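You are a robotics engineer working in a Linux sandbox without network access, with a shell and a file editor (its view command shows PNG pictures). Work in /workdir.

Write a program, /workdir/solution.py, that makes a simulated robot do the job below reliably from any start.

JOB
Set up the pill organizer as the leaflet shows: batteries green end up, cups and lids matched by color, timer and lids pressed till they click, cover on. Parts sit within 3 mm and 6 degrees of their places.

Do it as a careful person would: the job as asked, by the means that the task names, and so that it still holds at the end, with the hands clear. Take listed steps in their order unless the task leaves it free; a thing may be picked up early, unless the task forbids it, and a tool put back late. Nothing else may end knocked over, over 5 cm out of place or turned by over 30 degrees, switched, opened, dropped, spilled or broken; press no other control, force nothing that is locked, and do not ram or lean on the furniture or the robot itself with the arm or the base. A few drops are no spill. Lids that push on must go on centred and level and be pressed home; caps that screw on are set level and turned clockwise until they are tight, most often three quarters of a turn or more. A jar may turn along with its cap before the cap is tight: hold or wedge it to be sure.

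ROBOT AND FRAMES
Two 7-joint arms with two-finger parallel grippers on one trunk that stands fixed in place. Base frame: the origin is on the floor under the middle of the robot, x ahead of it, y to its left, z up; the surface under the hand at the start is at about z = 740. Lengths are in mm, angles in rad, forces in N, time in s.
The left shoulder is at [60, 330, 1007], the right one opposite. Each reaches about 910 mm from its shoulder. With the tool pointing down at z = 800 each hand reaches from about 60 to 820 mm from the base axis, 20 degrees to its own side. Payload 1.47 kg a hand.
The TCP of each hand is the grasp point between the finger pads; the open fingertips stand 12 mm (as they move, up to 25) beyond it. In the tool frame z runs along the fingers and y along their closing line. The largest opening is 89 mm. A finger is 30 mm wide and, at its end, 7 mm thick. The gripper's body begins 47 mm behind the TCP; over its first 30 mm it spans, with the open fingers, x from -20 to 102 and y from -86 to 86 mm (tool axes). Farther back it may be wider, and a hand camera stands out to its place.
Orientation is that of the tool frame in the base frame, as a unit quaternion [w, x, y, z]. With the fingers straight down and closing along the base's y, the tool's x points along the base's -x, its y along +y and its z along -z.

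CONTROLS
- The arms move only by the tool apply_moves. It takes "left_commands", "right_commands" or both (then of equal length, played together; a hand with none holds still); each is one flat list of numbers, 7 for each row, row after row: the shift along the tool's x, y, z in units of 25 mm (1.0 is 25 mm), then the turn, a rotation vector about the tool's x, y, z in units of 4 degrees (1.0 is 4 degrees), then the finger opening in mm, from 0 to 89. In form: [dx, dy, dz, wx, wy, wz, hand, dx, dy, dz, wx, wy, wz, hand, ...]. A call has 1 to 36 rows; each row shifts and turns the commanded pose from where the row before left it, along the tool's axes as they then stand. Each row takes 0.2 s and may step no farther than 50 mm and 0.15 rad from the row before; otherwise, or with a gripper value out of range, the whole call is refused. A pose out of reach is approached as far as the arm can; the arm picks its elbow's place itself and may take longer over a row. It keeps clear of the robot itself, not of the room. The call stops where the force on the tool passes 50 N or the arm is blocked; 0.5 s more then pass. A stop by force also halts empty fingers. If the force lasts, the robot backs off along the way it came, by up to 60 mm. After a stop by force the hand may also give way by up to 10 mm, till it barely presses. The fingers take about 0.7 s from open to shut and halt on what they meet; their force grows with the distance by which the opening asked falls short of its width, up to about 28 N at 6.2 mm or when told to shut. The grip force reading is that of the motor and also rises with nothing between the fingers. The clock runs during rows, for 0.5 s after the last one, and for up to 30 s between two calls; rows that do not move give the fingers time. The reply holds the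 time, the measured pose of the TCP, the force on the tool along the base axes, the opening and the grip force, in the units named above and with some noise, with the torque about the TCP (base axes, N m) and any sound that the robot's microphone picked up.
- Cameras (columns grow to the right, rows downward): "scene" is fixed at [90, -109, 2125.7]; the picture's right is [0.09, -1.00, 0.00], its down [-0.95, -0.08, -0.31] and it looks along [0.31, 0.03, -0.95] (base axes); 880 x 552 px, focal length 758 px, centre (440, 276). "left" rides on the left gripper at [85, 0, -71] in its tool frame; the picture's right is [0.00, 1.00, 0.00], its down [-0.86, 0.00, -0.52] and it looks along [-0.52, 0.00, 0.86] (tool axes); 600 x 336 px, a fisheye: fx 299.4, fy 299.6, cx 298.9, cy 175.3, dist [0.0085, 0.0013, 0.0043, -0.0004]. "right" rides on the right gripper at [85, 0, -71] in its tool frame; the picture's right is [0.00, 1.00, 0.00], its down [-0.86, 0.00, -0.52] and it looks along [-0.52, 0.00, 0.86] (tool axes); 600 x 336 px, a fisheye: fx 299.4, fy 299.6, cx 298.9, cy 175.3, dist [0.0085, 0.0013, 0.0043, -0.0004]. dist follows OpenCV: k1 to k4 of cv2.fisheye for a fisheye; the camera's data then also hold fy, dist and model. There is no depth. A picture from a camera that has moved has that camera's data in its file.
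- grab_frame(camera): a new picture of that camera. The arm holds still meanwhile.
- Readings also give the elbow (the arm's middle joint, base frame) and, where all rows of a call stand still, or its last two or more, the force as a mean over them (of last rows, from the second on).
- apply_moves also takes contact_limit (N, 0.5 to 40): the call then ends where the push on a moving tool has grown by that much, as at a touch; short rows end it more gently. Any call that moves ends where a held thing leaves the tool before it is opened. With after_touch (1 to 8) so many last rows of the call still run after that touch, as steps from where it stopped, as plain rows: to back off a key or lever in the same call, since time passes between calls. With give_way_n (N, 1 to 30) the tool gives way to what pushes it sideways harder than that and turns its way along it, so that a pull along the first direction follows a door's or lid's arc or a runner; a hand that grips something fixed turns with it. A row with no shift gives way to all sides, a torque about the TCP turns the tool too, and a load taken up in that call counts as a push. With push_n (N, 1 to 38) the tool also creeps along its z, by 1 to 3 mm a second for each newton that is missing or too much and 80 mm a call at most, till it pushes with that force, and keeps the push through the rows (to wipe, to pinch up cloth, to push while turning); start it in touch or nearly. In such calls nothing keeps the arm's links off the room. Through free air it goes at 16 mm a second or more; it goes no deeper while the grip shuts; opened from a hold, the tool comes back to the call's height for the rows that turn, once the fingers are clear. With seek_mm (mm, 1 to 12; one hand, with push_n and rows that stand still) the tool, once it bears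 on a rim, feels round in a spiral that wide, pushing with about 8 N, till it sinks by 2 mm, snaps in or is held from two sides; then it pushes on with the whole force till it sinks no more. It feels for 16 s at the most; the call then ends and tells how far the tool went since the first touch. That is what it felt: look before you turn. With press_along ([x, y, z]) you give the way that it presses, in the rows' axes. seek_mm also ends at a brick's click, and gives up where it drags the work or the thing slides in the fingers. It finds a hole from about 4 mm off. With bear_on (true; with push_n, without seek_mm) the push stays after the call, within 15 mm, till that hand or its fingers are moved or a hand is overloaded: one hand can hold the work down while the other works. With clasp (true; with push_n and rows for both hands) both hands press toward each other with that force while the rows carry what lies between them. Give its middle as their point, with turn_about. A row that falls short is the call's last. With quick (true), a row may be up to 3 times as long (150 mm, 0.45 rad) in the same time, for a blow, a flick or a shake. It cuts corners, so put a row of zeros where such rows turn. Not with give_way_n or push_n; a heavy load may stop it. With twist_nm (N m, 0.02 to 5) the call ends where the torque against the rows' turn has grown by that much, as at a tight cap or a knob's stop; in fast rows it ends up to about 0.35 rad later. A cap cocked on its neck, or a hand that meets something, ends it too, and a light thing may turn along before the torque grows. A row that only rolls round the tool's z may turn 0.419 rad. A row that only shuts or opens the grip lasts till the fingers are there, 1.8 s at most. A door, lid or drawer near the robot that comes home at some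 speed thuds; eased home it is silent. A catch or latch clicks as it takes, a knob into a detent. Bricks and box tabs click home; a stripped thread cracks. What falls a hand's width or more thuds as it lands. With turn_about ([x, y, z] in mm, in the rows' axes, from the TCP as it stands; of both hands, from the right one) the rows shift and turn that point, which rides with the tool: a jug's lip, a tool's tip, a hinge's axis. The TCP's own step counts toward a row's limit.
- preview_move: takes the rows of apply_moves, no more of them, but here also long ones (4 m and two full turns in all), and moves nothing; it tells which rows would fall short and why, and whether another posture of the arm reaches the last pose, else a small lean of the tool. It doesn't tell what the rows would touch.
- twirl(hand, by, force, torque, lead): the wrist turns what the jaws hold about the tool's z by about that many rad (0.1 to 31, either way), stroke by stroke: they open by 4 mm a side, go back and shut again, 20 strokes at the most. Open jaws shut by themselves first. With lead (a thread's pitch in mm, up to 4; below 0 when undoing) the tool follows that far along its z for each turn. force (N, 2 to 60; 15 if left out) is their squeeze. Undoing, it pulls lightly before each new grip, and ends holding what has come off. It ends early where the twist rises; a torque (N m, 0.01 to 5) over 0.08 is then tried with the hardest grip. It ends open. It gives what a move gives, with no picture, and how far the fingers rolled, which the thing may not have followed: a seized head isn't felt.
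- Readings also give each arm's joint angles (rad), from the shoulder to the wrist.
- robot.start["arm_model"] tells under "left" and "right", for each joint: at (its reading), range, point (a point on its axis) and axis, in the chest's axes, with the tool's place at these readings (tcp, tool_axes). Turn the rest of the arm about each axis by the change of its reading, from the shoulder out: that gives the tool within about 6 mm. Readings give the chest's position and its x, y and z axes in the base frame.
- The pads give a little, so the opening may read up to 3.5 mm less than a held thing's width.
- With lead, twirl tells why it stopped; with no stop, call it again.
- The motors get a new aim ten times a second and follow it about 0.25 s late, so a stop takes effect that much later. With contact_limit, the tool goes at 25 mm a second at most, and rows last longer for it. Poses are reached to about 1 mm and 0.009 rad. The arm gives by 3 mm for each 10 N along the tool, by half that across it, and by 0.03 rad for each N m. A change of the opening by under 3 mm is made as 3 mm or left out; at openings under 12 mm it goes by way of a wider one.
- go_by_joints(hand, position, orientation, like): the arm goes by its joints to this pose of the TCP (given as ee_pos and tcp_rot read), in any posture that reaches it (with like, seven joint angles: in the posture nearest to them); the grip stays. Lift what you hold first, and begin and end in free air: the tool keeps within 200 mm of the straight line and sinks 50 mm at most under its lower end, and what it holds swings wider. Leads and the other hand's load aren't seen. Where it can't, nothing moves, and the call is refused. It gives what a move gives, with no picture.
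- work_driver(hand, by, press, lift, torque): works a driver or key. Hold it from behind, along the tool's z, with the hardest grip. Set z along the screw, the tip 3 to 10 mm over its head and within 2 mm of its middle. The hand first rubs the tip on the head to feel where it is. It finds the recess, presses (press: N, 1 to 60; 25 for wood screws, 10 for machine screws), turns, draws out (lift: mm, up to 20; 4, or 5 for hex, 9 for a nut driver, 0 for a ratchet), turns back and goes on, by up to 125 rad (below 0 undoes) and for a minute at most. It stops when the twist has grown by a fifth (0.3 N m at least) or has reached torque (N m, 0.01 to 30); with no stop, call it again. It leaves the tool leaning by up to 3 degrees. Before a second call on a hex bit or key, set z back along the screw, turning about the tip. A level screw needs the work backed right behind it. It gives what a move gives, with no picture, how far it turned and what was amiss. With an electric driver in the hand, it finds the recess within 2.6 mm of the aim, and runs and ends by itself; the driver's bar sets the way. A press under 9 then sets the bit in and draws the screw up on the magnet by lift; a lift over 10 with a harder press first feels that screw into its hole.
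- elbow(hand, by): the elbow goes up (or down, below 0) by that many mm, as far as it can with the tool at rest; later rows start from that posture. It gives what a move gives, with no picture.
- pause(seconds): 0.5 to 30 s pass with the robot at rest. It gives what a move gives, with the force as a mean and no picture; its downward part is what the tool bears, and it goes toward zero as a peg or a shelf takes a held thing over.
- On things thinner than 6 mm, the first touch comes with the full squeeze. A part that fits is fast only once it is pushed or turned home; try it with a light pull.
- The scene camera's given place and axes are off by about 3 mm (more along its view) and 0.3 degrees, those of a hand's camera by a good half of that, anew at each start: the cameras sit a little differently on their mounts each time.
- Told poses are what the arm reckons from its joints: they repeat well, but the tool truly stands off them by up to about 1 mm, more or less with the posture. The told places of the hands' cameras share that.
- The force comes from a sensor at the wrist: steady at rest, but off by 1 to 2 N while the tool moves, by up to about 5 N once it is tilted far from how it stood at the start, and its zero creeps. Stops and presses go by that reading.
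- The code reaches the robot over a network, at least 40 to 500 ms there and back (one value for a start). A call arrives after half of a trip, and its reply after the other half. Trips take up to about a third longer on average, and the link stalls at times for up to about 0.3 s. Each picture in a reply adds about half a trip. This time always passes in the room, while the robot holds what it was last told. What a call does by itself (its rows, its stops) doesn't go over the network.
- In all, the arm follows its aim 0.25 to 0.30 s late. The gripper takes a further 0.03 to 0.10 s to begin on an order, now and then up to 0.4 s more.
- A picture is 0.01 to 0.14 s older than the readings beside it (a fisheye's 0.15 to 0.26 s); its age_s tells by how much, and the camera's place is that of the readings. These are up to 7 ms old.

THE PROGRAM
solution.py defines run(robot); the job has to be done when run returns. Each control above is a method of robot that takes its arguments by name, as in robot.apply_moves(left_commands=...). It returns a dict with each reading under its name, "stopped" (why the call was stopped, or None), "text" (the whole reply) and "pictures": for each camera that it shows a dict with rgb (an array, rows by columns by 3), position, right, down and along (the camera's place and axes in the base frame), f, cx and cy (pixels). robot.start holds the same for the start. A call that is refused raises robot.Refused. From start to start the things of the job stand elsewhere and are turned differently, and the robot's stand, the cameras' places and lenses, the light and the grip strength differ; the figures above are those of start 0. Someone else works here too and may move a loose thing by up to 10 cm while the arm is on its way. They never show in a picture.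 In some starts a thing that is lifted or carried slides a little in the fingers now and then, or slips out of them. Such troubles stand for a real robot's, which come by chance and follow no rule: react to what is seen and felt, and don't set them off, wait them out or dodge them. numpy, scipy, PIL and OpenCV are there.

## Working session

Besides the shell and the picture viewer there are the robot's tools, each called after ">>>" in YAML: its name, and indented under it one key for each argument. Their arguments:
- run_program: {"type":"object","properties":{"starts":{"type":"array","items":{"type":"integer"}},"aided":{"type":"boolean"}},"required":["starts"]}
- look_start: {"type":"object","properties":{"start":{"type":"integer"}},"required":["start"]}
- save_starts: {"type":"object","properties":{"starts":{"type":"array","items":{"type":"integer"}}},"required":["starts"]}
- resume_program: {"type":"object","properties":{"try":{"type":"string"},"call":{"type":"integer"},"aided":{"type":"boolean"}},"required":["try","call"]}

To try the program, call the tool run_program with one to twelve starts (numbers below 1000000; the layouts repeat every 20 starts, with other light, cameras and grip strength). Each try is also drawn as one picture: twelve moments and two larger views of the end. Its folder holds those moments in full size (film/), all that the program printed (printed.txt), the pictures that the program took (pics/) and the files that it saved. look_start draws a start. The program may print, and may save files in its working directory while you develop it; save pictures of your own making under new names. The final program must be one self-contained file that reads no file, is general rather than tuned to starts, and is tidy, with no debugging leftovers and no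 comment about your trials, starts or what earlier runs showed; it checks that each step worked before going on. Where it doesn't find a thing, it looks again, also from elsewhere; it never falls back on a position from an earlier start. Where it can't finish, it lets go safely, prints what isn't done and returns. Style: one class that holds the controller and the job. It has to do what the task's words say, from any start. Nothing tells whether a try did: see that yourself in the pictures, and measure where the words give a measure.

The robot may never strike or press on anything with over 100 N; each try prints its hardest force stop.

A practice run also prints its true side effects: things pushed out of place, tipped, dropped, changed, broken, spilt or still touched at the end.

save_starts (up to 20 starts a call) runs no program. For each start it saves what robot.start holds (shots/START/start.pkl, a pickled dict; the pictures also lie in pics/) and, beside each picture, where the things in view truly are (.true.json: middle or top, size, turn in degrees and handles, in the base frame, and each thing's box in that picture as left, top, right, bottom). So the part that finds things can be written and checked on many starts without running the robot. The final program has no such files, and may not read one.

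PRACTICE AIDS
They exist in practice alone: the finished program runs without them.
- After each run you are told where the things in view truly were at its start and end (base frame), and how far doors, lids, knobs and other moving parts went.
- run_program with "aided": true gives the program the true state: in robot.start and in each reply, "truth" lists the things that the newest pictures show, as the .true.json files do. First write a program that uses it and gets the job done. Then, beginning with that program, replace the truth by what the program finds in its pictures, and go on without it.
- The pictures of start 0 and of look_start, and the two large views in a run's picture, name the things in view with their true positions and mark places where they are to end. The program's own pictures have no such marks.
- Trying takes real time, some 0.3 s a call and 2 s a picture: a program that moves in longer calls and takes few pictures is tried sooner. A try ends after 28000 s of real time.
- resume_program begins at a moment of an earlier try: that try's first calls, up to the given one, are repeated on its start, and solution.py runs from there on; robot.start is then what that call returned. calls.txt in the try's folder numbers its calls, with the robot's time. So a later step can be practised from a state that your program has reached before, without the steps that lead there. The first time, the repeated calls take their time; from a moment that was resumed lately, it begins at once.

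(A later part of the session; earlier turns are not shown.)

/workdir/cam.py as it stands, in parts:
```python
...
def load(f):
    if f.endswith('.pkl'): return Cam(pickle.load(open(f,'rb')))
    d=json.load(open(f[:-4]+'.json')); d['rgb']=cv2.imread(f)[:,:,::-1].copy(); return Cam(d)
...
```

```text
left go [ 420  230 1000] err [ 0.3  0.3 -0.2] rot [ 0.11  0.   -0.11] w 3.2 gf 0.1 F [-0.1, 0.2, 0.1] stop None t 13.6 real 2.1 [] j [0.237, -0.344, 0.03, 2.292, 0.009, 1.194, 0.26]
pic left s_left0 real 2.0
right go [ 420 -330 1000] err [ 0.  -0.1  0.3] rot [ 0.34 -0.34  0.  ] w 3.6 gf 0.1 F [-0.1, 0.1, 0.1] stop None t 15.5 real 1.6 [] j [-0.003, -0.396, 0.002, 2.335, 0.005, 1.197, -0.005]
pic right s_right0 real 1.9
left go [ 520  120 1000] err [ 0.2 -0.3  1.1] rot [-0.12  0.09  0.44] w 3.2 gf 0.0 F [0.7, -0.8, 0.3] stop None t 18.0 real 2.4 [] j [0.195, -0.19, 0.286, 2.314, -0.349, 0.571, 0.75]
pic left s_left1 real 3.0
right go [ 520 -420 1000] err [-0.8  0.5 -0.9] rot [-0.25  0.09  0.05] w 3.6 gf 0.1 F [-0.2, 0.0, 0.0] stop None t 20.4 real 2.2 [] j [-0.016, -0.344, -0.197, 2.492, 0.084, 0.478, -0.284]
pic right s_right1 real 1.6
left go [ 620  230 1000] err [ 0.2 -0.3 -0.6] rot [-0.18  0.01 -0.19] w 3.2 gf 0.1 F [1.0, -1.6, 0.4] stop None t 22.9 real 2.2 [] j [0.044, -0.037, 0.119, 2.285, -0.454, 0.222, 0.571]
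pic left s_left2 real 2.0
right go [ 620 -280 1000] err [ 0.4  0.  -0.6] rot [ 0.15  0.01 -0.07] w 3.6 gf 0.0 F [-0.2, 0.1, -0.1] stop None t 25.6 real 2.6 [] j [-0.058, -0.059, 0.134, 2.328, -0.237, 0.18, 0.3]
pic right s_right2 real 1.6

start 15: the program ran to its end; ended at 26 s after 16 calls; force stops 0; side effects: none; picture: runs/007_start15/film.png
truly, at the start (base frame, mm): pill organizer base middle [647.0, -115.0, 762.0], turned -90.0 degrees; day cup middle [458.0, 25.0, 755.0], turned -54.0 degrees; day cup middle [523.0, 242.0, 755.0], turned 13.0 degrees; day cup middle [488.0, 125.0, 755.0], turned -6.0 degrees; day cup middle [585.0, 128.0, 755.0], turned 114.0 degrees; day cup middle [456.0, -50.0, 755.0], turned -92.0 degrees; day cup middle [608.0, 57.0, 755.0], turned -79.0 degrees; day cup middle [709.0, 68.0, 755.0], turned 72.0 degrees; timer battery middle [509.0, 45.0, 765.0], turned -120.0 degrees; timer battery middle [772.0, 70.0, 765.0], turned 97.0 degrees; dust cover middle [734.0, -459.0, 784.0], turned -84.0 degrees; day lid middle [458.0, -497.0, 747.0], turned -24.0 degrees; day lid middle [739.0, -293.0, 747.0], turned -154.0 degrees; day lid middle [513.0, -314.0, 747.0], turned -58.0 degrees; day lid middle [550.0, -464.0, 747.0], turned 124.0 degrees; day lid middle [668.0, -291.0, 747.0], turned -85.0 degrees
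truly, at the end (base frame, mm): pill organizer base middle [647.0, -115.0, 762.0], turned -90.0 degrees; day cup middle [458.0, 25.0, 755.0], turned -54.0 degrees; day cup middle [523.0, 242.0, 755.0], turned 13.0 degrees; day cup middle [488.0, 125.0, 755.0], turned -6.0 degrees; day cup middle [585.0, 128.0, 755.0], turned 114.0 degrees; day cup middle [456.0, -50.0, 755.0], turned -92.0 degrees; day cup middle [608.0, 57.0, 755.0], turned -79.0 degrees; day cup middle [709.0, 68.0, 755.0], turned 72.0 degrees; timer battery middle [509.0, 45.0, 765.0], turned -120.0 degrees; timer battery middle [772.0, 70.0, 765.0], turned 97.0 degrees; dust cover middle [734.0, -459.0, 784.0], turned -84.0 degrees; day lid middle [458.0, -497.0, 747.0], turned -24.0 degrees; day lid middle [739.0, -293.0, 747.0], turned -154.0 degrees; day lid middle [513.0, -314.0, 747.0], turned -58.0 degrees; day lid middle [550.0, -464.0, 747.0], turned 124.0 degrees; day lid middle [668.0, -291.0, 747.0], turned -85.0 degrees
left go [ 420  230 1000] err [-0.6 -0.2 -0.5] rot [-0.11 -0.11 -0.11] w 2.9 gf 0.0 F [0.0, -0.2, -0.4] stop None t 1.2 real 1.4 [] j [0.62, -0.368, -0.305, 2.297, -0.115, 1.196, -2.768]
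joints [419.9, 229.7, 1000.2] [0.002, 1.0, -0.002, 0.0] [0.229, -0.346, 0.037, 2.292, 0.017, 1.194, 0.253] 5.6 4.403452396392822 []
right go [ 420 -330 1000] err [-0.6 -0.2 -0.6] rot [-0.11  0.11  0.11] w 3.8 gf 0.0 F [-0.1, 0.0, -0.4] stop None t 7.3 real 2.2 [] j [1.234, -0.792, -0.944, 2.29, -0.623, 1.424, -2.573]
joints [419.6, -330.4, 999.5] [-0.001, 1.0, 0.001, -0.001] [0.012, -0.391, -0.012, 2.332, -0.003, 1.204, 0.0] 11.3 4.1033103466033936 []
left go [ 420  230 1000] err [ 0.1 -0.2  0.1] rot [ 0.34 -0.23  0.34] w 2.9 gf 0.1 F [0.0, 0.0, 0.3] stop None t 12.8 real 1.8 [] j [0.227, -0.346, 0.042, 2.292, 0.009, 1.194, 0.269]
pic left s_left0 real 1.9
right go [ 420 -330 1000] err [-0.3  0.6 -0.3] rot [ 0.    0.11 -0.34] w 3.8 gf 0.1 F [0.2, -0.1, 0.0] stop None t 14.8 real 1.6 [] j [0.014, -0.391, -0.01, 2.33, -0.003, 1.204, 0.009]
pic right s_right0 real 1.6
left go [ 520  120 1000] err [-0.4  0.1 -0.2] rot [-0.36  0.2   0.02] w 2.9 gf 0.1 F [0.2, 0.1, -0.1] stop None t 17.4 real 1.9 [] j [0.188, -0.192, 0.288, 2.325, -0.335, 0.559, 0.731]
pic left s_left1 real 1.9
right go [ 520 -420 1000] err [0.5 0.5 0.7] rot [-0.28 -0.02  0.16] w 3.8 gf 0.1 F [0.5, -0.5, 0.9] stop None t 20.1 real 2.0 [] j [0.002, -0.344, -0.215, 2.487, 0.073, 0.478, -0.281]
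pic right s_right1 real 2.1
left go [ 620  230 1000] err [ 0.4 -0.6  0.5] rot [ 0.25  0.27 -0.03] w 2.9 gf 0.1 F [-0.1, 0.2, 0.1] stop None t 22.8 real 2.2 [] j [0.033, -0.037, 0.133, 2.278, -0.459, 0.239, 0.574]
pic left s_left2 real 2.1
right go [ 620 -280 1000] err [0.  0.1 0.8] rot [ 0.47 -0.24  0.05] w 3.8 gf 0.0 F [0.4, -0.8, 0.6] stop None t 25.6 real 2.1 [] j [-0.031, -0.065, 0.108, 2.334, -0.216, 0.175, 0.283]
pic right s_right2 real 1.8

start 16: the program ran to its end; ended at 21 s after 16 calls; force stops 0; side effects: none; picture: runs/007_start16/film.png
truly, at the start (base frame, mm): pill organizer base middle [647.0, -165.0, 762.0], turned -90.0 degrees; day cup middle [381.0, 129.0, 755.0], turned -46.0 degrees; day cup middle [618.0, 155.0, 755.0], turned 120.0 degrees; day cup middle [486.0, 50.0, 755.0], turned -178.0 degrees; day cup middle [549.0, 44.0, 755.0], turned -105.0 degrees; day cup middle [445.0, -120.0, 755.0], turned -88.0 degrees; day cup middle [627.0, 13.0, 755.0], turned -115.0 degrees; day cup middle [813.0, -54.0, 755.0], turned -70.0 degrees; timer battery middle [694.0, 192.0, 765.0], turned 99.0 degrees; timer battery middle [443.0, 96.0, 765.0], turned 50.0 degrees; dust cover middle [889.0, -508.0, 784.0], turned 116.0 degrees; day lid middle [538.0, -660.0, 747.0], turned 167.0 degrees; day lid middle [706.0, -321.0, 747.0], turned 163.0 degrees; day lid middle [469.0, -291.0, 747.0], turned -126.0 degrees; day lid middle [498.0, -538.0, 747.0], turned 148.0 degrees; day lid middle [632.0, -350.0, 747.0], turned 172.0 degrees
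truly, at the end (base frame, mm): pill organizer base middle [647.0, -165.0, 762.0], turned -90.0 degrees; day cup middle [381.0, 129.0, 755.0], turned -46.0 degrees; day cup middle [618.0, 155.0, 755.0], turned 120.0 degrees; day cup middle [486.0, 50.0, 755.0], turned -178.0 degrees; day cup middle [549.0, 44.0, 755.0], turned -105.0 degrees; day cup middle [445.0, -120.0, 755.0], turned -88.0 degrees; day cup middle [627.0, 13.0, 755.0], turned -115.0 degrees; day cup middle [813.0, -54.0, 755.0], turned -70.0 degrees; timer battery middle [694.0, 192.0, 765.0], turned 99.0 degrees; timer battery middle [443.0, 96.0, 765.0], turned 50.0 degrees; dust cover middle [889.0, -508.0, 784.0], turned 116.0 degrees; day lid middle [538.0, -660.0, 747.0], turned 167.0 degrees; day lid middle [706.0, -321.0, 747.0], turned 163.0 degrees; day lid middle [469.0, -291.0, 747.0], turned -126.0 degrees; day lid middle [498.0, -538.0, 747.0], turned 148.0 degrees; day lid middle [632.0, -350.0, 747.0], turned 172.0 degrees
left go [ 420  230 1000] err [-0.5 -0.4  0.1] rot [-0.    0.11 -0.23] w 1.9 gf 0.1 F [0.3, 0.0, 0.2] stop None t 1.6 real 1.7 [] j [0.661, -0.368, -0.344, 2.288, -0.129, 1.206, -2.756]
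joints [420.0, 230.2, 1000.2] [-0.001, 1.0, 0.0, 0.001] [0.255, -0.346, 0.016, 2.292, 0.002, 1.194, 0.269] 5.8 4.405094146728516 []
right go [ 420 -330 1000] err [-0.4 -0.2  0. ] rot [0.11 0.   0.  ] w 3.5 gf 0.1 F [-0.4, 0.8, 0.1] stop None t 7.0 real 2.0 [] j [1.401, -0.976, -0.993, 2.265, -0.764, 1.559, -2.438]
joints [419.7, -329.7, 1000.2] [0.0, 1.0, -0.001, 0.002] [0.009, -0.396, -0.009, 2.335, -0.003, 1.199, 0.005] 10.6 3.7572312355041504 []
left go [ 420  230 1000] err [0.1 0.3 0.1] rot [-0.34  0.46 -0.11] w 1.9 gf 0.0 F [0.4, 0.3, 0.0] stop None t 11.8 real 1.0 [] j [0.255, -0.34, 0.009, 2.286, 0.012, 1.201, 0.258]
pic left s_left0 real 2.1
right go [ 420 -330 1000] err [-0.1 -0.7 -0.4] rot [0.11 0.34 0.  ] w 3.5 gf 0.2 F [0.1, 0.3, -0.1] stop None t 13.2 real 1.1 [] j [0.009, -0.387, -0.01, 2.328, -0.003, 1.206, 0.0]
pic right s_right0 real 1.6
left go [ 520  120 1000] err [ 0.5 -0.2 -0.2] rot [ 0.27 -0.02  0.31] w 1.9 gf 0.0 F [-0.8, 0.2, 0.0] stop None t 15.2 real 2.0 [] j [0.211, -0.185, 0.272, 2.316, -0.367, 0.571, 0.761]
pic left s_left1 real 1.4
right go [ 520 -420 1000] err [0.1 0.4 0.4] rot [ 0.08 -0.13  0.14] w 3.5 gf 0.1 F [0.0, 0.4, 0.0] stop None t 17.1 real 2.1 [] j [0.002, -0.346, -0.216, 2.489, 0.087, 0.48, -0.29]
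pic right s_right1 real 1.9
left go [ 620  230 1000] err [ 0.4  0.5 -0.1] rot [-0.18  0.01 -0.19] w 1.9 gf 0.0 F [-1.2, 0.1, 0.3] stop None t 19.0 real 2.0 [] j [0.061, -0.035, 0.101, 2.283, -0.454, 0.223, 0.571]
pic left s_left2 real 2.0
right go [ 620 -280 1000] err [ 0.2  0.1 -0.5] rot [ 0.04  0.12 -0.11] w 3.5 gf 0.0 F [-0.4, 0.9, 0.2] stop None t 21.2 real 2.4 [] j [-0.044, -0.061, 0.12, 2.327, -0.243, 0.185, 0.304]
pic right s_right2 real 2.0

start 17: the program ran to its end; ended at 29 s after 16 calls; force stops 0; side effects: none; picture: runs/007_start17/film.png
truly, at the start (base frame, mm): pill organizer base middle [547.0, -115.0, 762.0], turned -90.0 degrees; day cup middle [323.0, 151.0, 755.0], turned -136.0 degrees; day cup middle [503.0, 208.0, 755.0], turned 175.0 degrees; day cup middle [292.0, 35.0, 755.0], turned 141.0 degrees; day cup middle [460.0, 107.0, 755.0], turned -122.0 degrees; day cup middle [402.0, 40.0, 755.0], turned -84.0 degrees; day cup middle [524.0, 72.0, 755.0], turned -93.0 degrees; day cup middle [599.0, 67.0, 755.0], turned -89.0 degrees; timer battery middle [751.0, 193.0, 765.0], turned 173.0 degrees; timer battery middle [660.0, 28.0, 765.0], turned 176.0 degrees; dust cover middle [612.0, -430.0, 784.0], turned -89.0 degrees; day lid middle [349.0, -512.0, 747.0], turned -96.0 degrees; day lid middle [628.0, -285.0, 747.0], turned -96.0 degrees; day lid middle [322.0, -224.0, 747.0], turned 84.0 degrees; day lid middle [335.0, -396.0, 747.0], turned 27.0 degrees; day lid middle [549.0, -295.0, 747.0], turned -96.0 degrees
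truly, at the end (base frame, mm): pill organizer base middle [547.0, -115.0, 762.0], turned -90.0 degrees; day cup middle [323.0, 151.0, 755.0], turned -136.0 degrees; day cup middle [503.0, 208.0, 755.0], turned 175.0 degrees; day cup middle [292.0, 35.0, 755.0], turned 141.0 degrees; day cup middle [460.0, 107.0, 755.0], turned -122.0 degrees; day cup middle [402.0, 40.0, 755.0], turned -84.0 degrees; day cup middle [524.0, 72.0, 755.0], turned -93.0 degrees; day cup middle [599.0, 67.0, 755.0], turned -89.0 degrees; timer battery middle [751.0, 193.0, 765.0], turned 173.0 degrees; timer battery middle [660.0, 28.0, 765.0], turned 176.0 degrees; dust cover middle [612.0, -430.0, 784.0], turned -89.0 degrees; day lid middle [628.0, -285.0, 747.0], turned -96.0 degrees; day lid middle [322.0, -224.0, 747.0], turned 84.0 degrees; day lid middle [335.0, -396.0, 747.0], turned 27.0 degrees; day lid middle [549.0, -295.0, 747.0], turned -96.0 degrees; day lid middle [399.0, -213.0, 747.0], turned -66.0 degrees
left go [ 420  230 1000] err [-0.5  0.2 -0.8] rot [ 0.   -0.11 -0.11] w 2.9 gf 0.0 F [-0.6, 0.0, 0.0] stop None t 1.6 real 1.6 [] j [0.377, -0.349, -0.093, 2.297, -0.035, 1.189, -2.841]
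joints [420.1, 230.2, 999.8] [0.002, 1.0, -0.001, 0.0] [0.251, -0.344, 0.016, 2.292, 0.009, 1.192, 0.26] 6.2 4.078078985214233 []
right go [ 420 -330 1000] err [-0.4 -0.2 -0.3] rot [ 0.   -0.11 -0.11] w 2.9 gf 0.1 F [0.1, -0.2, 0.0] stop None t 8.4 real 2.1 [] j [1.257, -0.815, -0.951, 2.288, -0.644, 1.44, -2.552]
joints [420.4, -330.1, 1000.1] [-0.002, 1.0, 0.001, -0.002] [0.005, -0.389, -0.005, 2.327, 0.002, 1.206, -0.003] 12.4 4.3252174854278564 []
left go [ 420  230 1000] err [-0.1 -0.8 -0.2] rot [ 0.34  0.   -0.11] w 2.9 gf 0.0 F [0.1, 0.0, 0.2] stop None t 14.0 real 2.1 [] j [0.251, -0.342, 0.021, 2.29, 0.002, 1.194, 0.269]
pic left s_left0 real 2.2
right go [ 420 -330 1000] err [0.2 0.  0.2] rot [-0.34 -0.34 -0.34] w 2.9 gf 0.0 F [0.0, 0.2, 0.1] stop None t 16.3 real 1.4 [] j [0.003, -0.396, 0.0, 2.335, -0.005, 1.197, 0.01]
pic right s_right0 real 2.1
left go [ 520  120 1000] err [0.1 0.4 0.4] rot [-0.17 -0.13  0.19] w 2.9 gf 0.2 F [0.1, -0.5, 0.7] stop None t 19.2 real 2.1 [] j [0.209, -0.19, 0.271, 2.321, -0.353, 0.562, 0.749]
pic left s_left1 real 2.9
right go [ 520 -420 1000] err [-0.6  0.7 -0.7] rot [ 0.14  0.09 -0.08] w 2.9 gf 0.1 F [0.1, 0.0, -0.2] stop None t 22.0 real 2.4 [] j [-0.005, -0.344, -0.209, 2.491, 0.087, 0.478, -0.286]
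pic right s_right1 real 1.8
left go [ 620  230 1000] err [0.4 0.9 0. ] rot [-0.11  0.01 -0.04] w 2.9 gf 0.1 F [0.4, -0.4, 0.8] stop None t 24.9 real 1.9 [] j [0.056, -0.037, 0.105, 2.283, -0.457, 0.227, 0.574]
pic left s_left2 real 2.1
right go [ 620 -280 1000] err [-0.2  0.9 -0.7] rot [0.21 0.27 0.44] w 2.9 gf 0.1 F [0.1, 0.0, -0.2] stop None t 28.0 real 2.2 [] j [-0.035, -0.061, 0.115, 2.328, -0.209, 0.185, 0.269]
pic right s_right2 real 1.7
```

```bash
cd /workdir && ls && cat devlib.py && cat cam.py && cat fit.py && cat tr.py && cat show.py && cat solution.py
```

```text
cam.py
devlib.py
fit.py
hs.py
m1.py
pics
runs
shots
show.py
solution.py
start0
tr.py
v
import numpy as np, time, pickle
from scipy.spatial.transform import Rotation as Rot
def quat(q): return Rot.from_quat([q[1],q[2],q[3],q[0]]).as_matrix()
def down(psi, tilt=0.0):
    c,s=np.cos(psi),np.sin(psi)
    R=np.array([[c,s,0],[s,-c,0],[0,0,-1.]])
    return R@Rot.from_rotvec([0,tilt,0]).as_matrix()
class D:
    def __init__(s,robot):
        s.r=robot; s.st=robot.start; s.n=0
        s.open={h:s.st[h+'_gripper_width'] for h in ('left','right')}
    def pose(s,h): return np.array(s.st[h+'_ee_pos'],float),quat(s.st[h+'_tcp_rot'])
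    def rows(s,p0,R0,p1,R1,w,step=40,via=None):
        rv=Rot.from_matrix(R0.T@R1).as_rotvec()
        n=int(max(1,np.ceil(np.linalg.norm(p1-p0)/step),np.ceil(np.linalg.norm(rv)/0.14)))
        out=[];R=R0
        for i in range(n):
            out+=list(R.T@(p1-p0)/n/25)+list(np.degrees(rv/n)/4)+[w]
            R=R@Rot.from_rotvec(rv/n).as_matrix()
        return out
    def go(s,h,p,R=None,w=None,step=40,still=0,**k):
        p0,R0=s.pose(h)
        if R is None: R=R0
        if w is not None: s.open[h]=w
        rows=s.rows(p0,R0,np.array(p,float),R,s.open[h],step)+([0]*6+[s.open[h]])*still
        t=time.time()
        s.st=s.r.apply_moves(**{h+'_commands':[float(x) for x in rows]},**k)
        p1,R1=s.pose(h)
        print(h,'go',np.round(p,1),'err',np.round(p1-p,2),'rot',np.round(np.degrees(Rot.from_matrix(R1@R.T).as_rotvec()),2),'w',s.st[h+'_gripper_width'],'gf',s.st[h+'_grip_force'],'F',s.st[h+'_ft_force'],'stop',s.st['stopped'],'t',s.st['time_s'],'real %.1f'%(time.time()-t),list(s.st.get('pictures',{})),'j',s.st[h+'_joint angles'])
        return s.st
    def pic(s,cam,name=None):
        t=time.time()
        r=s.r.grab_frame(camera=cam); s.n+=1
        d=dict(r['pictures'][cam]); d['reply']={k:v for k,v in r.items() if k!='pictures'}
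        pickle.dump(d,open(f'{name or s.n}.pkl','wb'))
        print('pic',cam,name,'real %.1f'%(time.time()-t))
        return d
import numpy as np, cv2, pickle, json
class Cam:
    def __init__(s,d):
        s.rgb=np.asarray(d['rgb']); s.p=np.array(d['position'],float)
        M=np.array([d['right'],d['down'],d['along']],float)
        U,_,V=np.linalg.svd(M); s.R=U@V
        s.f=np.array([d['f'],d.get('fy',d['f'])]); s.c=np.array([d['cx'],d['cy']])
        s.k=np.array(d['dist']) if 'dist' in d else None
        s.d=d
    def proj(s,P):
        q=(np.asarray(P,float)-s.p)@s.R.T
        if s.k is None: return q[...,:2]/q[...,2:]*s.f+s.c
        r=np.hypot(q[...,0],q[...,1])+1e-9; t=np.arctan2(r,q[...,2]); t2=t*t
        td=t*(1+t2*(s.k[0]+t2*(s.k[1]+t2*(s.k[2]+t2*s.k[3]))))
        return q[...,:2]*(td/r)[...,None]*s.f+s.c
    def ray(s,uv):
        m=(np.asarray(uv,float)-s.c)/s.f
        if s.k is None: v=np.concatenate([m,np.ones_like(m[...,:1])],-1)
        else:
            td=np.hypot(m[...,0],m[...,1])+1e-9; t=td.copy()
            for _ in range(6):
                t2=t*t; t=td/(1+t2*(s.k[0]+t2*(s.k[1]+t2*(s.k[2]+t2*s.k[3]))))
            v=np.concatenate([m*(np.sin(t)/td)[...,None],np.cos(t)[...,None]],-1)
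        return v@s.R
    def hit(s,uv,z):
        v=s.ray(uv); return s.p+v*((z-s.p[2])/v[...,2])[...,None]
    def ortho(s,c,z,half,res):
        g=np.arange(-half,half+1e-6,res)
        X,Y=np.meshgrid(c[0]-g,c[1]-g,indexing='ij')
        uv=s.proj(np.stack([X,Y,np.full_like(X,z)],-1)).astype(np.float32)
        return cv2.remap(s.rgb,uv[...,0],uv[...,1],cv2.INTER_CUBIC)
def load(f):
    if f.endswith('.pkl'): return Cam(pickle.load(open(f,'rb')))
    d=json.load(open(f[:-4]+'.json')); d['rgb']=cv2.imread(f)[:,:,::-1].copy(); return Cam(d)
def circ(c,r,z,n=90):
    a=np.linspace(0,2*np.pi,n,endpoint=False)
    return np.stack([c[0]+r*np.cos(a),c[1]+r*np.sin(a),np.full(n,float(z))],-1)
def overlay(cam,circles,centre,half=80,sc=5,gamma=1.0):
    uv0=cam.proj(np.array(centre,float)); x0,y0=int(uv0[0]-half),int(uv0[1]-half)
    M=np.array([[sc,0,-x0*sc],[0,sc,-y0*sc]],float)
    im=(255*(cam.rgb[:,:,::-1]/255.)**gamma).astype(np.uint8)
    im=cv2.warpAffine(im,M,(2*half*sc,2*half*sc),flags=cv2.INTER_CUBIC)
    for P,col in circles:
        for u in (cam.proj(P)-[x0,y0])*sc: cv2.circle(im,(int(round(u[0])),int(round(u[1]))),1,col,-1)
    return im
from cam import *
from scipy.spatial.transform import Rotation as Rot
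from scipy.optimize import least_squares
import copy
# parts: rows (x,y,r_out,r_in,z0,z1)
def cast(o,d,parts):
    """index of first part hit, t"""
    P=np.asarray(parts,float)
    ox=o[0]-P[:,0]; oy=o[1]-P[:,1]
    dx,dy,dz=d[:,0:1],d[:,1:2],d[:,2:3]
    a=dx*dx+dy*dy+1e-12; b=(dx*ox+dy*oy)/a; c=(ox*ox+oy*oy)/a
    def span(r):
        q=b*b-c+r*r/a; s=np.sqrt(np.maximum(q,0)); return -b-s,-b+s,q>0
    t0,t1,ok=span(P[:,2]); u0,u1,oki=span(P[:,3])
    za=(P[:,5]-o[2])/dz; zb=(P[:,4]-o[2])/dz
    lo=np.maximum(t0,np.minimum(za,zb)); hi=np.minimum(t1,np.maximum(za,zb))
    inside=oki&(lo>u0)&(lo<u1)
    lo=np.where(inside,u1,lo)
    t=np.where(ok&(lo<hi)&(lo>0),lo,np.inf)
    i=t.argmin(1); tm=t.min(1)
    return np.where(np.isfinite(tm),i,-1),tm
def edges(cam,parts,use,n=72):
    """returns list (part, which radius idx, z idx, angle)"""
    out=[]
    a=np.linspace(0,2*np.pi,n,endpoint=False)
    for k in use:
        for ri in (2,3):
            if parts[k][ri]<=0: continue
            for zi in (4,5):
                out+= [(k,ri,zi,x) for x in a]
    E=np.array(out); K=E[:,0].astype(int); RI=E[:,1].astype(int); ZI=E[:,2].astype(int); A=E[:,3]
    def pts(parts,A=A,K=K,RI=RI,ZI=ZI):
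        P=np.asarray(parts,float); r=P[K,RI]
        return np.stack([P[K,0]+r*np.cos(A),P[K,1]+r*np.sin(A),P[K,ZI]],-1)
    uv=cam.proj(pts(parts)); t=cam.proj(pts(parts,A+0.01))-uv
    nn=np.stack([t[:,1],-t[:,0]],-1); nn/=np.linalg.norm(nn,axis=1,keepdims=True)
    ids=[cast(cam.p,cam.ray(uv+s*nn),parts)[0] for s in (-2.5,-0.1,0.1,2.5)]
    ok=(ids[0]==ids[1])&(ids[2]==ids[3])&(ids[1]!=ids[2])&((ids[1]==K)|(ids[2]==K))
    H,W=cam.rgb.shape[:2]
    ok&=(uv[:,0]>6)&(uv[:,0]<W-7)&(uv[:,1]>6)&(uv[:,1]<H-7)
    return (lambda parts:pts(parts,A[ok],K[ok],RI[ok],ZI[ok])),uv[ok],nn[ok],K[ok]
def measure(cam,uv,nn,reach=3.0):
    s=np.arange(-reach-1,reach+1.01,0.25)
    q=(uv[:,None]+nn[:,None]*s[None,:,None]).astype(np.float32)
    pr=cv2.remap(cam.rgb.astype(np.float32),q[...,0],q[...,1],cv2.INTER_LINEAR)
    g=pr[:,8:]-pr[:,:-8]; m=np.linalg.norm(g,axis=2); ss=s[4:-4]
    k=m.argmax(1); top=m.max(1)
    w=np.maximum(m-0.6*top[:,None],0)*(np.abs(ss[None]-ss[k][:,None])<1.6)
    off=(w*ss).sum(1)/(w.sum(1)+1e-9)
    return off,top
def quat(q): return Rot.from_quat([q[1],q[2],q[3],q[0]]).as_matrix()
def moved(cam,m):
    c=copy.copy(cam); c.p=cam.p+cam.R.T@m[:3]; c.R=Rot.from_rotvec(m[3:]).as_matrix()@cam.R; return c
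import json,pickle,glob,numpy as np
def things(i):
    T={}
    for f in glob.glob(f'shots/{i}/pics/*.true.json'):
        for t in json.load(open(f))['things']:
            T[(t['name'],tuple(t['centre']))]=t
    return list(T.values())
if __name__=='__main__':
  from collections import defaultdict
  R=defaultdict(list)
  for i in range(20):
    d=pickle.load(open(f'shots/{i}/start.pkl','rb'))
    T=things(i)
    n=defaultdict(int)
    for t in T: n[t['name']]+=1; R[t['name']].append(t['centre']+t['size']+[t['tilt']])
    b=[t for t in T if 'base' in t['name']]
    print(i,dict(n),b[0]['centre'],b[0]['yaw'],d['left_ee_pos'],d['right_ee_pos'],d['pictures']['scene']['position'],d['pictures']['scene']['f'],d['pictures']['right']['f'],d['chest position'])
  for k,v in R.items():
    v=np.array(v);print(k,v.min(0),v.max(0))
import sys,pickle,cv2,numpy as np
def load(f):
    if f.endswith('.pkl'): return pickle.load(open(f,'rb'))['rgb'][:,:,::-1]
    return cv2.imread(f)
if __name__=='__main__':
    out=sys.argv[1]; cols=int(sys.argv[2]); sc=float(sys.argv[3]); fs=sys.argv[4:]
    ims=[]
    for f in fs:
        im=cv2.resize(np.ascontiguousarray(load(f)),None,fx=sc,fy=sc,interpolation=cv2.INTER_CUBIC if sc>1 else cv2.INTER_AREA)
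        cv2.putText(im,f.split('/')[-1],(5,15),0,0.5,(255,0,255),1); ims.append(im)
    h=max(i.shape[0] for i in ims); w=max(i.shape[1] for i in ims)
    ims=[cv2.copyMakeBorder(i,0,h-i.shape[0],0,w-i.shape[1],0) for i in ims]
    while len(ims)%cols: ims.append(ims[0]*0)
    cv2.imwrite(out,np.vstack([np.hstack(ims[i:i+cols]) for i in range(0,len(ims),cols)]))
import numpy as np, time, pickle
from scipy.spatial.transform import Rotation as Rot
def quat(q): return Rot.from_quat([q[1],q[2],q[3],q[0]]).as_matrix()
def down(psi, tilt=0.0):
    c,s=np.cos(psi),np.sin(psi)
    R=np.array([[c,s,0],[s,-c,0],[0,0,-1.]])
    return R@Rot.from_rotvec([0,tilt,0]).as_matrix()
class D:
    def __init__(s,robot):
        s.r=robot; s.st=robot.start; s.n=0
        s.open={h:s.st[h+'_gripper_width'] for h in ('left','right')}
    def pose(s,h): return np.array(s.st[h+'_ee_pos'],float),quat(s.st[h+'_tcp_rot'])
    def rows(s,p0,R0,p1,R1,w,step=40,via=None):
        rv=Rot.from_matrix(R0.T@R1).as_rotvec()
        n=int(max(1,np.ceil(np.linalg.norm(p1-p0)/step),np.ceil(np.linalg.norm(rv)/0.14)))
        out=[];R=R0
        for i in range(n):
            out+=list(R.T@(p1-p0)/n/25)+list(np.degrees(rv/n)/4)+[w]
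            R=R@Rot.from_rotvec(rv/n).as_matrix()
        return out
    def go(s,h,p,R=None,w=None,step=40,still=0,**k):
        p0,R0=s.pose(h)
        if R is None: R=R0
        if w is not None: s.open[h]=w
        rows=s.rows(p0,R0,np.array(p,float),R,s.open[h],step)+([0]*6+[s.open[h]])*still
        t=time.time()
        s.st=s.r.apply_moves(**{h+'_commands':[float(x) for x in rows]},**k)
        p1,R1=s.pose(h)
        print(h,'go',np.round(p,1),'err',np.round(p1-p,2),'rot',np.round(np.degrees(Rot.from_matrix(R1@R.T).as_rotvec()),2),'w',s.st[h+'_gripper_width'],'gf',s.st[h+'_grip_force'],'F',s.st[h+'_ft_force'],'stop',s.st['stopped'],'t',s.st['time_s'],'real %.1f'%(time.time()-t),list(s.st.get('pictures',{})),'j',s.st[h+'_joint angles'])
        return s.st
    def pic(s,cam,name=None):
        t=time.time()
        r=s.r.grab_frame(camera=cam); s.n+=1
        d=dict(r['pictures'][cam]); d['reply']={k:v for k,v in r.items() if k!='pictures'}
        pickle.dump(d,open(f'{name or s.n}.pkl','wb'))
        print('pic',cam,name,'real %.1f'%(time.time()-t))
        return d
def run(robot):
    d=D(robot)
    def q(R):
        x=Rot.from_matrix(R).as_quat(); return [float(x[3]),float(x[0]),float(x[1]),float(x[2])]
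    for h,p in (('left',[420,230,1000]),('right',[420,-330,1000])):
        d.go(h,p,w=3)
        s=np.sign(robot.start['arm_model'][h]['axis'][0][2]); az=np.arctan2(p[1]-(330 if h=='left' else -330),p[0]-60)
        t=time.time()
        d.st=robot.go_by_joints(hand=h,position=p,orientation=q(down(0)),like=[float(v) for v in (s*az,-0.2,0,2.1,0,1.2,s*az)])
        print('joints',d.st[h+'_ee_pos'],d.st[h+'_tcp_rot'],d.st[h+'_joint angles'],d.st['time_s'],time.time()-t,[l for l in d.st['text'].split('\n') if not l.startswith(('left_','right_','chest','time'))])
    for k,(x,yl,yr,tau) in enumerate(((420,230,-330,0),(520,120,-420,30),(620,230,-280,40))):
        for h,y in (('left',yl),('right',yr)):
            d.go(h,[x,y,1000],down(0,np.radians(tau)),still=2); d.pic(h,f's_{h}{k}')
```

```bash
cd /workdir && ls runs runs/007_start0 && cat m1.py && cat hs.py && ls shots/0 shots/0/pics && python3 -c "
import json
d=json.load(open('shots/0/pics/000_scene.true.json'))
print(json.dumps(d)[:3000])"
```

```text
runs:
002_start11
003_start0
004_start0
007_start0
007_start10
007_start11
007_start14
007_start15
007_start16
007_start17
007_start2
007_start4
007_start5
007_start7
007_start8

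runs/007_start0:
calls.txt
film
film.png
pics
printed.txt
s_left0.pkl
s_left1.pkl
s_left2.pkl
s_right0.pkl
s_right1.pkl
s_right2.pkl
solution.py
from fit import *
R='runs/003_start0/'
cams=[load(R+n+'.pkl') for n in ['base_hi','base_mid','base_lo','base_lo90','base_lo0','w0']]
def solve(cams,model,x0,use,reaches,prior,mount=None):
    x=x0.copy()
    mv=(lambda c,x:moved(c,x[-6:])) if mount is None else (lambda c,x:moved(c,mount))
    for it,reach in enumerate(reaches):
        obs=[]
        for c in cams:
            cc=mv(c,x); f,uv,nn,K=edges(cc,model(x),use)
            off,top=measure(cc,uv,nn,reach); obs.append((c,f,uv+nn*off[:,None],nn,np.minimum(top/60,1)))
        def res(x): return np.concatenate([((mv(c,x).proj(f(model(x)))-uv)*nn).sum(1)*w for c,f,uv,nn,w in obs]+[(x-x0)*prior])
        s=least_squares(res,x,loss='cauchy',f_scale=0.5,x_scale='jac'); x=s.x
    print(np.round(x,2),np.median(np.abs(s.fun)),len(s.fun)); return x
def model(x):
    P=[]
    for k in range(7):
        a=x[2]-k*2*np.pi/7; P.append([x[0]+x[3]*np.cos(a),x[1]+x[3]*np.sin(a),x[4],x[5],754,x[6]])
    P+=[[x[0],x[1],x[7],0,740,754],[x[0],x[1],x[8],0,754,x[9]],[x[0],x[1],x[10],0,x[9],x[11]]]
    return np.array(P)
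if __name__=='__main__':
    x=solve(cams,model,np.array([536.45,-19.2,np.radians(182.17),66,22.4,19.6,761,107.2,24.3,776,21,783,1.6,0,0.7,.0056,-.001,-.001]),range(10),[4,3,2,2],0.001)
    m=x[-6:]; np.save('v/m0r.npy',m); print(m)
    R4='runs/004_start0/'
    tc=[load(R4+'timer%d.pkl'%k) for k in range(3)]+[load(R+'timer_lo.pkl'),load(R+'timer_hi.pkl')]
    # triangulate the dot
    A=0;b=0
    for c in tc:
        c=moved(c,m); h=cv2.cvtColor(c.rgb,cv2.COLOR_RGB2HSV); k=((h[...,0]>55)&(h[...,0]<80)&(h[...,1]>110)); k[:,:200]=0;k[:,400:]=0
        uv=np.argwhere(k).mean(0)[::-1]; v=c.ray(uv); P=np.eye(3)-np.outer(v,v); A=A+P; b=b+P@c.p
    dot=np.linalg.solve(A,b); print('dot',dot)
    ims=[moved(c,m).ortho(dot[:2]+[10,0],dot[2],40,0.2)[:,:,::-1] for c in tc[:4]]
    cv2.imwrite('v/a.png',np.hstack(ims))
    solve([load(R4+'cover0.pkl'),load(R4+'cover1.pkl')],lambda x:np.array([[x[0],x[1],x[2],0,x[3],x[4]]]),np.array([669,-332,13,808,828.]),[0],[6,4,3,2,2],0.001,m)
    solve([load(R+'lid_lo.pkl'),load(R+'w40.pkl'),load(R4+'lid_held.pkl')],lambda x:np.array([[x[0],x[1],x[2],0,x[3],x[4]]]),np.array([461,-255,20,746,754.]),[0],[4,3,2,2],0.001,m)
from cam import *
from collections import defaultdict
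np.set_printoptions(suppress=True,linewidth=200)
def wb(rgb):
    im=rgb.astype(np.float32); s=im[::3,::3].reshape(-1,3); mx=s.max(1); mn=s.min(1)
    k=(mx>90)&(mx<245)&(mx-mn<0.25*mx)
    r=np.median(s[k]/s[k].mean(1,keepdims=True),0)
    return im/r,r
S=defaultdict(list); W=[]
cols='red orange yellow green blue purple pink'.split()
tiles=[]
for i in range(60):
    d=pickle.load(open(f'shots/{i}/start.pkl','rb'))
    T=json.load(open(f'shots/{i}/pics/000_scene.true.json'))['things']
    cups=[t for t in T if 'cup' in t['name']]
    for h in ('left','right'):
        c=Cam(d['pictures'][h]); im,r=wb(c.rgb); W.append(r); hsv=cv2.cvtColor(im/255,cv2.COLOR_RGB2HSV)
        Th=json.load(open(f'shots/{i}/pics/000_{h}.true.json'))['things']
        for t in Th:
            if 'box' not in t or 'base' in t['name']: continue
            p=np.array(t['centre']); r=t['size'][0]/2; z0,z1=t['foot_top_z']
            if 'cover' in t['name']: r=13;z0=808
            if 'batt' in t['name']: z0=778
            if 'lid' in t['name']: z0=746
            uv=c.proj(np.vstack([circ(p,r-1,z0),circ(p,r-1,z1)]))
            m=np.zeros(hsv.shape[:2],np.uint8); cv2.fillConvexPoly(m,cv2.convexHull(np.round(uv).astype(np.int32)),1)
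            px=hsv[m>0]
            if len(px)<40 or np.mean(px[:,2]<0.12)>0.6: continue
            k=(px[:,1]>0.3)&(px[:,2]>0.12)
            if k.mean()<0.2: continue
            a=np.radians(px[k,0]); w=px[k,1]*px[k,2]; mu=np.arctan2((w*np.sin(a)).sum(),(w*np.cos(a)).sum()); dev=(a-mu+np.pi)%(2*np.pi)-np.pi
            hue=np.degrees(mu+np.median(dev))%360
            nm=t['name'].split()[-1]
            if nm in('cup','lid'):
                ref=np.array([0,24,50,130,225,272,335]); nm+=' '+cols[np.argmin(np.abs((hue-ref+180)%360-180))]
            S[nm].append([(hue+15)%360-15,np.degrees(np.percentile(dev,10)),np.degrees(np.percentile(dev,90)),np.median(px[k,1]),np.median(px[k,2]),k.mean()])
    if i%5==0: tiles.append(d['pictures']['left' if i%2 else 'right']['rgb'][:,:,::-1])
for k in sorted(S):
    v=np.array(S[k]); print(k,len(v),'hue',np.round(np.percentile(v[:,0],[0,3,50,97,100])),'dev',np.round(np.median(v[:,1:3],0)),'sat',np.round(np.percentile(v[:,3],[0,5,50]),2),'val',np.round(np.percentile(v[:,4],[0,5,50,95]),2),'frac',np.round(np.percentile(v[:,5],[3,50]),2))
print(np.min(W,0),np.max(W,0))
cv2.imwrite('v/a.png',np.vstack([np.hstack(tiles[k:k+3]) for k in range(0,12,3)]))
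shots/0:
pics
start.pkl

shots/0/pics:
000_left.json
000_left.png
000_left.true.json
000_right.json
000_right.png
000_right.true.json
000_scene.json
000_scene.png
000_scene.true.json
{"time_s": 0.0, "things": [{"name": "pill organizer base", "centre": [537.0, -19.0, 762.0], "size": [216.0, 216.0, 44.0], "yaw": -88.0, "tilt": 0, "foot_top_z": [740.0, 784.0], "box": [351, 216, 454, 325]}, {"name": "day cup", "centre": [326.0, 151.0, 755.0], "size": [38.0, 38.0, 30.0], "yaw": -83.0, "tilt": 0, "foot_top_z": [740.0, 770.0], "box": [290, 357, 314, 381]}, {"name": "day cup", "centre": [442.0, 287.0, 755.0], "size": [38.0, 38.0, 30.0], "yaw": -129.0, "tilt": 0, "foot_top_z": [740.0, 770.0], "box": [227, 290, 251, 313]}, {"name": "day cup", "centre": [440.0, 212.0, 755.0], "size": [38.0, 38.0, 30.0], "yaw": 120.0, "tilt": 0, "foot_top_z": [740.0, 770.0], "box": [267, 294, 290, 318]}, {"name": "day cup", "centre": [523.0, 279.0, 755.0], "size": [38.0, 38.0, 30.0], "yaw": -108.0, "tilt": 0, "foot_top_z": [740.0, 770.0], "box": [239, 249, 262, 273]}, {"name": "day cup", "centre": [363.0, 82.0, 755.0], "size": [38.0, 38.0, 30.0], "yaw": -96.0, "tilt": 0, "foot_top_z": [740.0, 770.0], "box": [331, 341, 354, 365]}, {"name": "day cup", "centre": [500.0, 135.0, 755.0], "size": [38.0, 38.0, 30.0], "yaw": -110.0, "tilt": 0, "foot_top_z": [740.0, 770.0], "box": [313, 267, 335, 291]}, {"name": "day cup", "centre": [578.0, 140.0, 755.0], "size": [38.0, 38.0, 30.0], "yaw": -95.0, "tilt": 0, "foot_top_z": [740.0, 770.0], "box": [316, 228, 338, 252]}, {"name": "timer battery", "centre": [558.0, 215.0, 765.0], "size": [14.0, 14.0, 50.0], "yaw": 41.0, "tilt": 0, "foot_top_z": [740.0, 791.0], "box": [280, 237, 292, 253]}, {"name": "timer battery", "centre": [654.0, 126.0, 765.0], "size": [14.0, 14.0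, 50.0], "yaw": 29.0, "tilt": 0, "foot_top_z": [740.0, 791.0], "box": [334, 194, 344, 211]}, {"name": "dust cover", "centre": [669.0, -332.0, 784.0], "size": [187.0, 187.0, 88.0], "yaw": -100.0, "tilt": 0, "foot_top_z": [740.0, 828.0], "box": [526, 163, 628, 265]}, {"name": "day lid", "centre": [491.0, -414.0, 747.0], "size": [40.0, 40.0, 14.0], "yaw": 38.0, "tilt": 0, "foot_top_z": [740.0, 754.0], "box": [603, 300, 625, 321]}, {"name": "day lid", "centre": [599.0, -171.0, 747.0], "size": [40.0, 40.0, 14.0], "yaw": -83.0, "tilt": 0, "foot_top_z": [740.0, 754.0]}, {"name": "day lid", "centre": [461.0, -255.0, 747.0], "size": [40.0, 40.0, 14.0], "yaw": -134.0, "tilt": 0, "foot_top_z": [740.0, 754.0], "box": [518, 308, 540, 329]}, {"name": "day lid", "centre": [405.0, -419.0, 747.0], "size": [40.0, 40.0, 14.0], "yaw": -38.0, "tilt": 0, "foot_top_z": [740.0, 754.0], "box": [605, 344, 627, 367]}, {"name": "day lid", "centre": [484.0, -177.0, 747.0], "size": [40.0, 40.0, 14.0], "yaw": -59.0, "tilt": 0, "foot_top_z": [740.0, 754.0], "box": [479, 299, 499, 314]}]}
```

```bash
cd /workdir && for s in 0 5 11; do python3 show.py v/s$s.png 3 1 runs/007_start$s/s_left{0,1,2}.pkl runs/007_start$s/s_right{0,1,2}.pkl; done
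```

```text
(no output)
```

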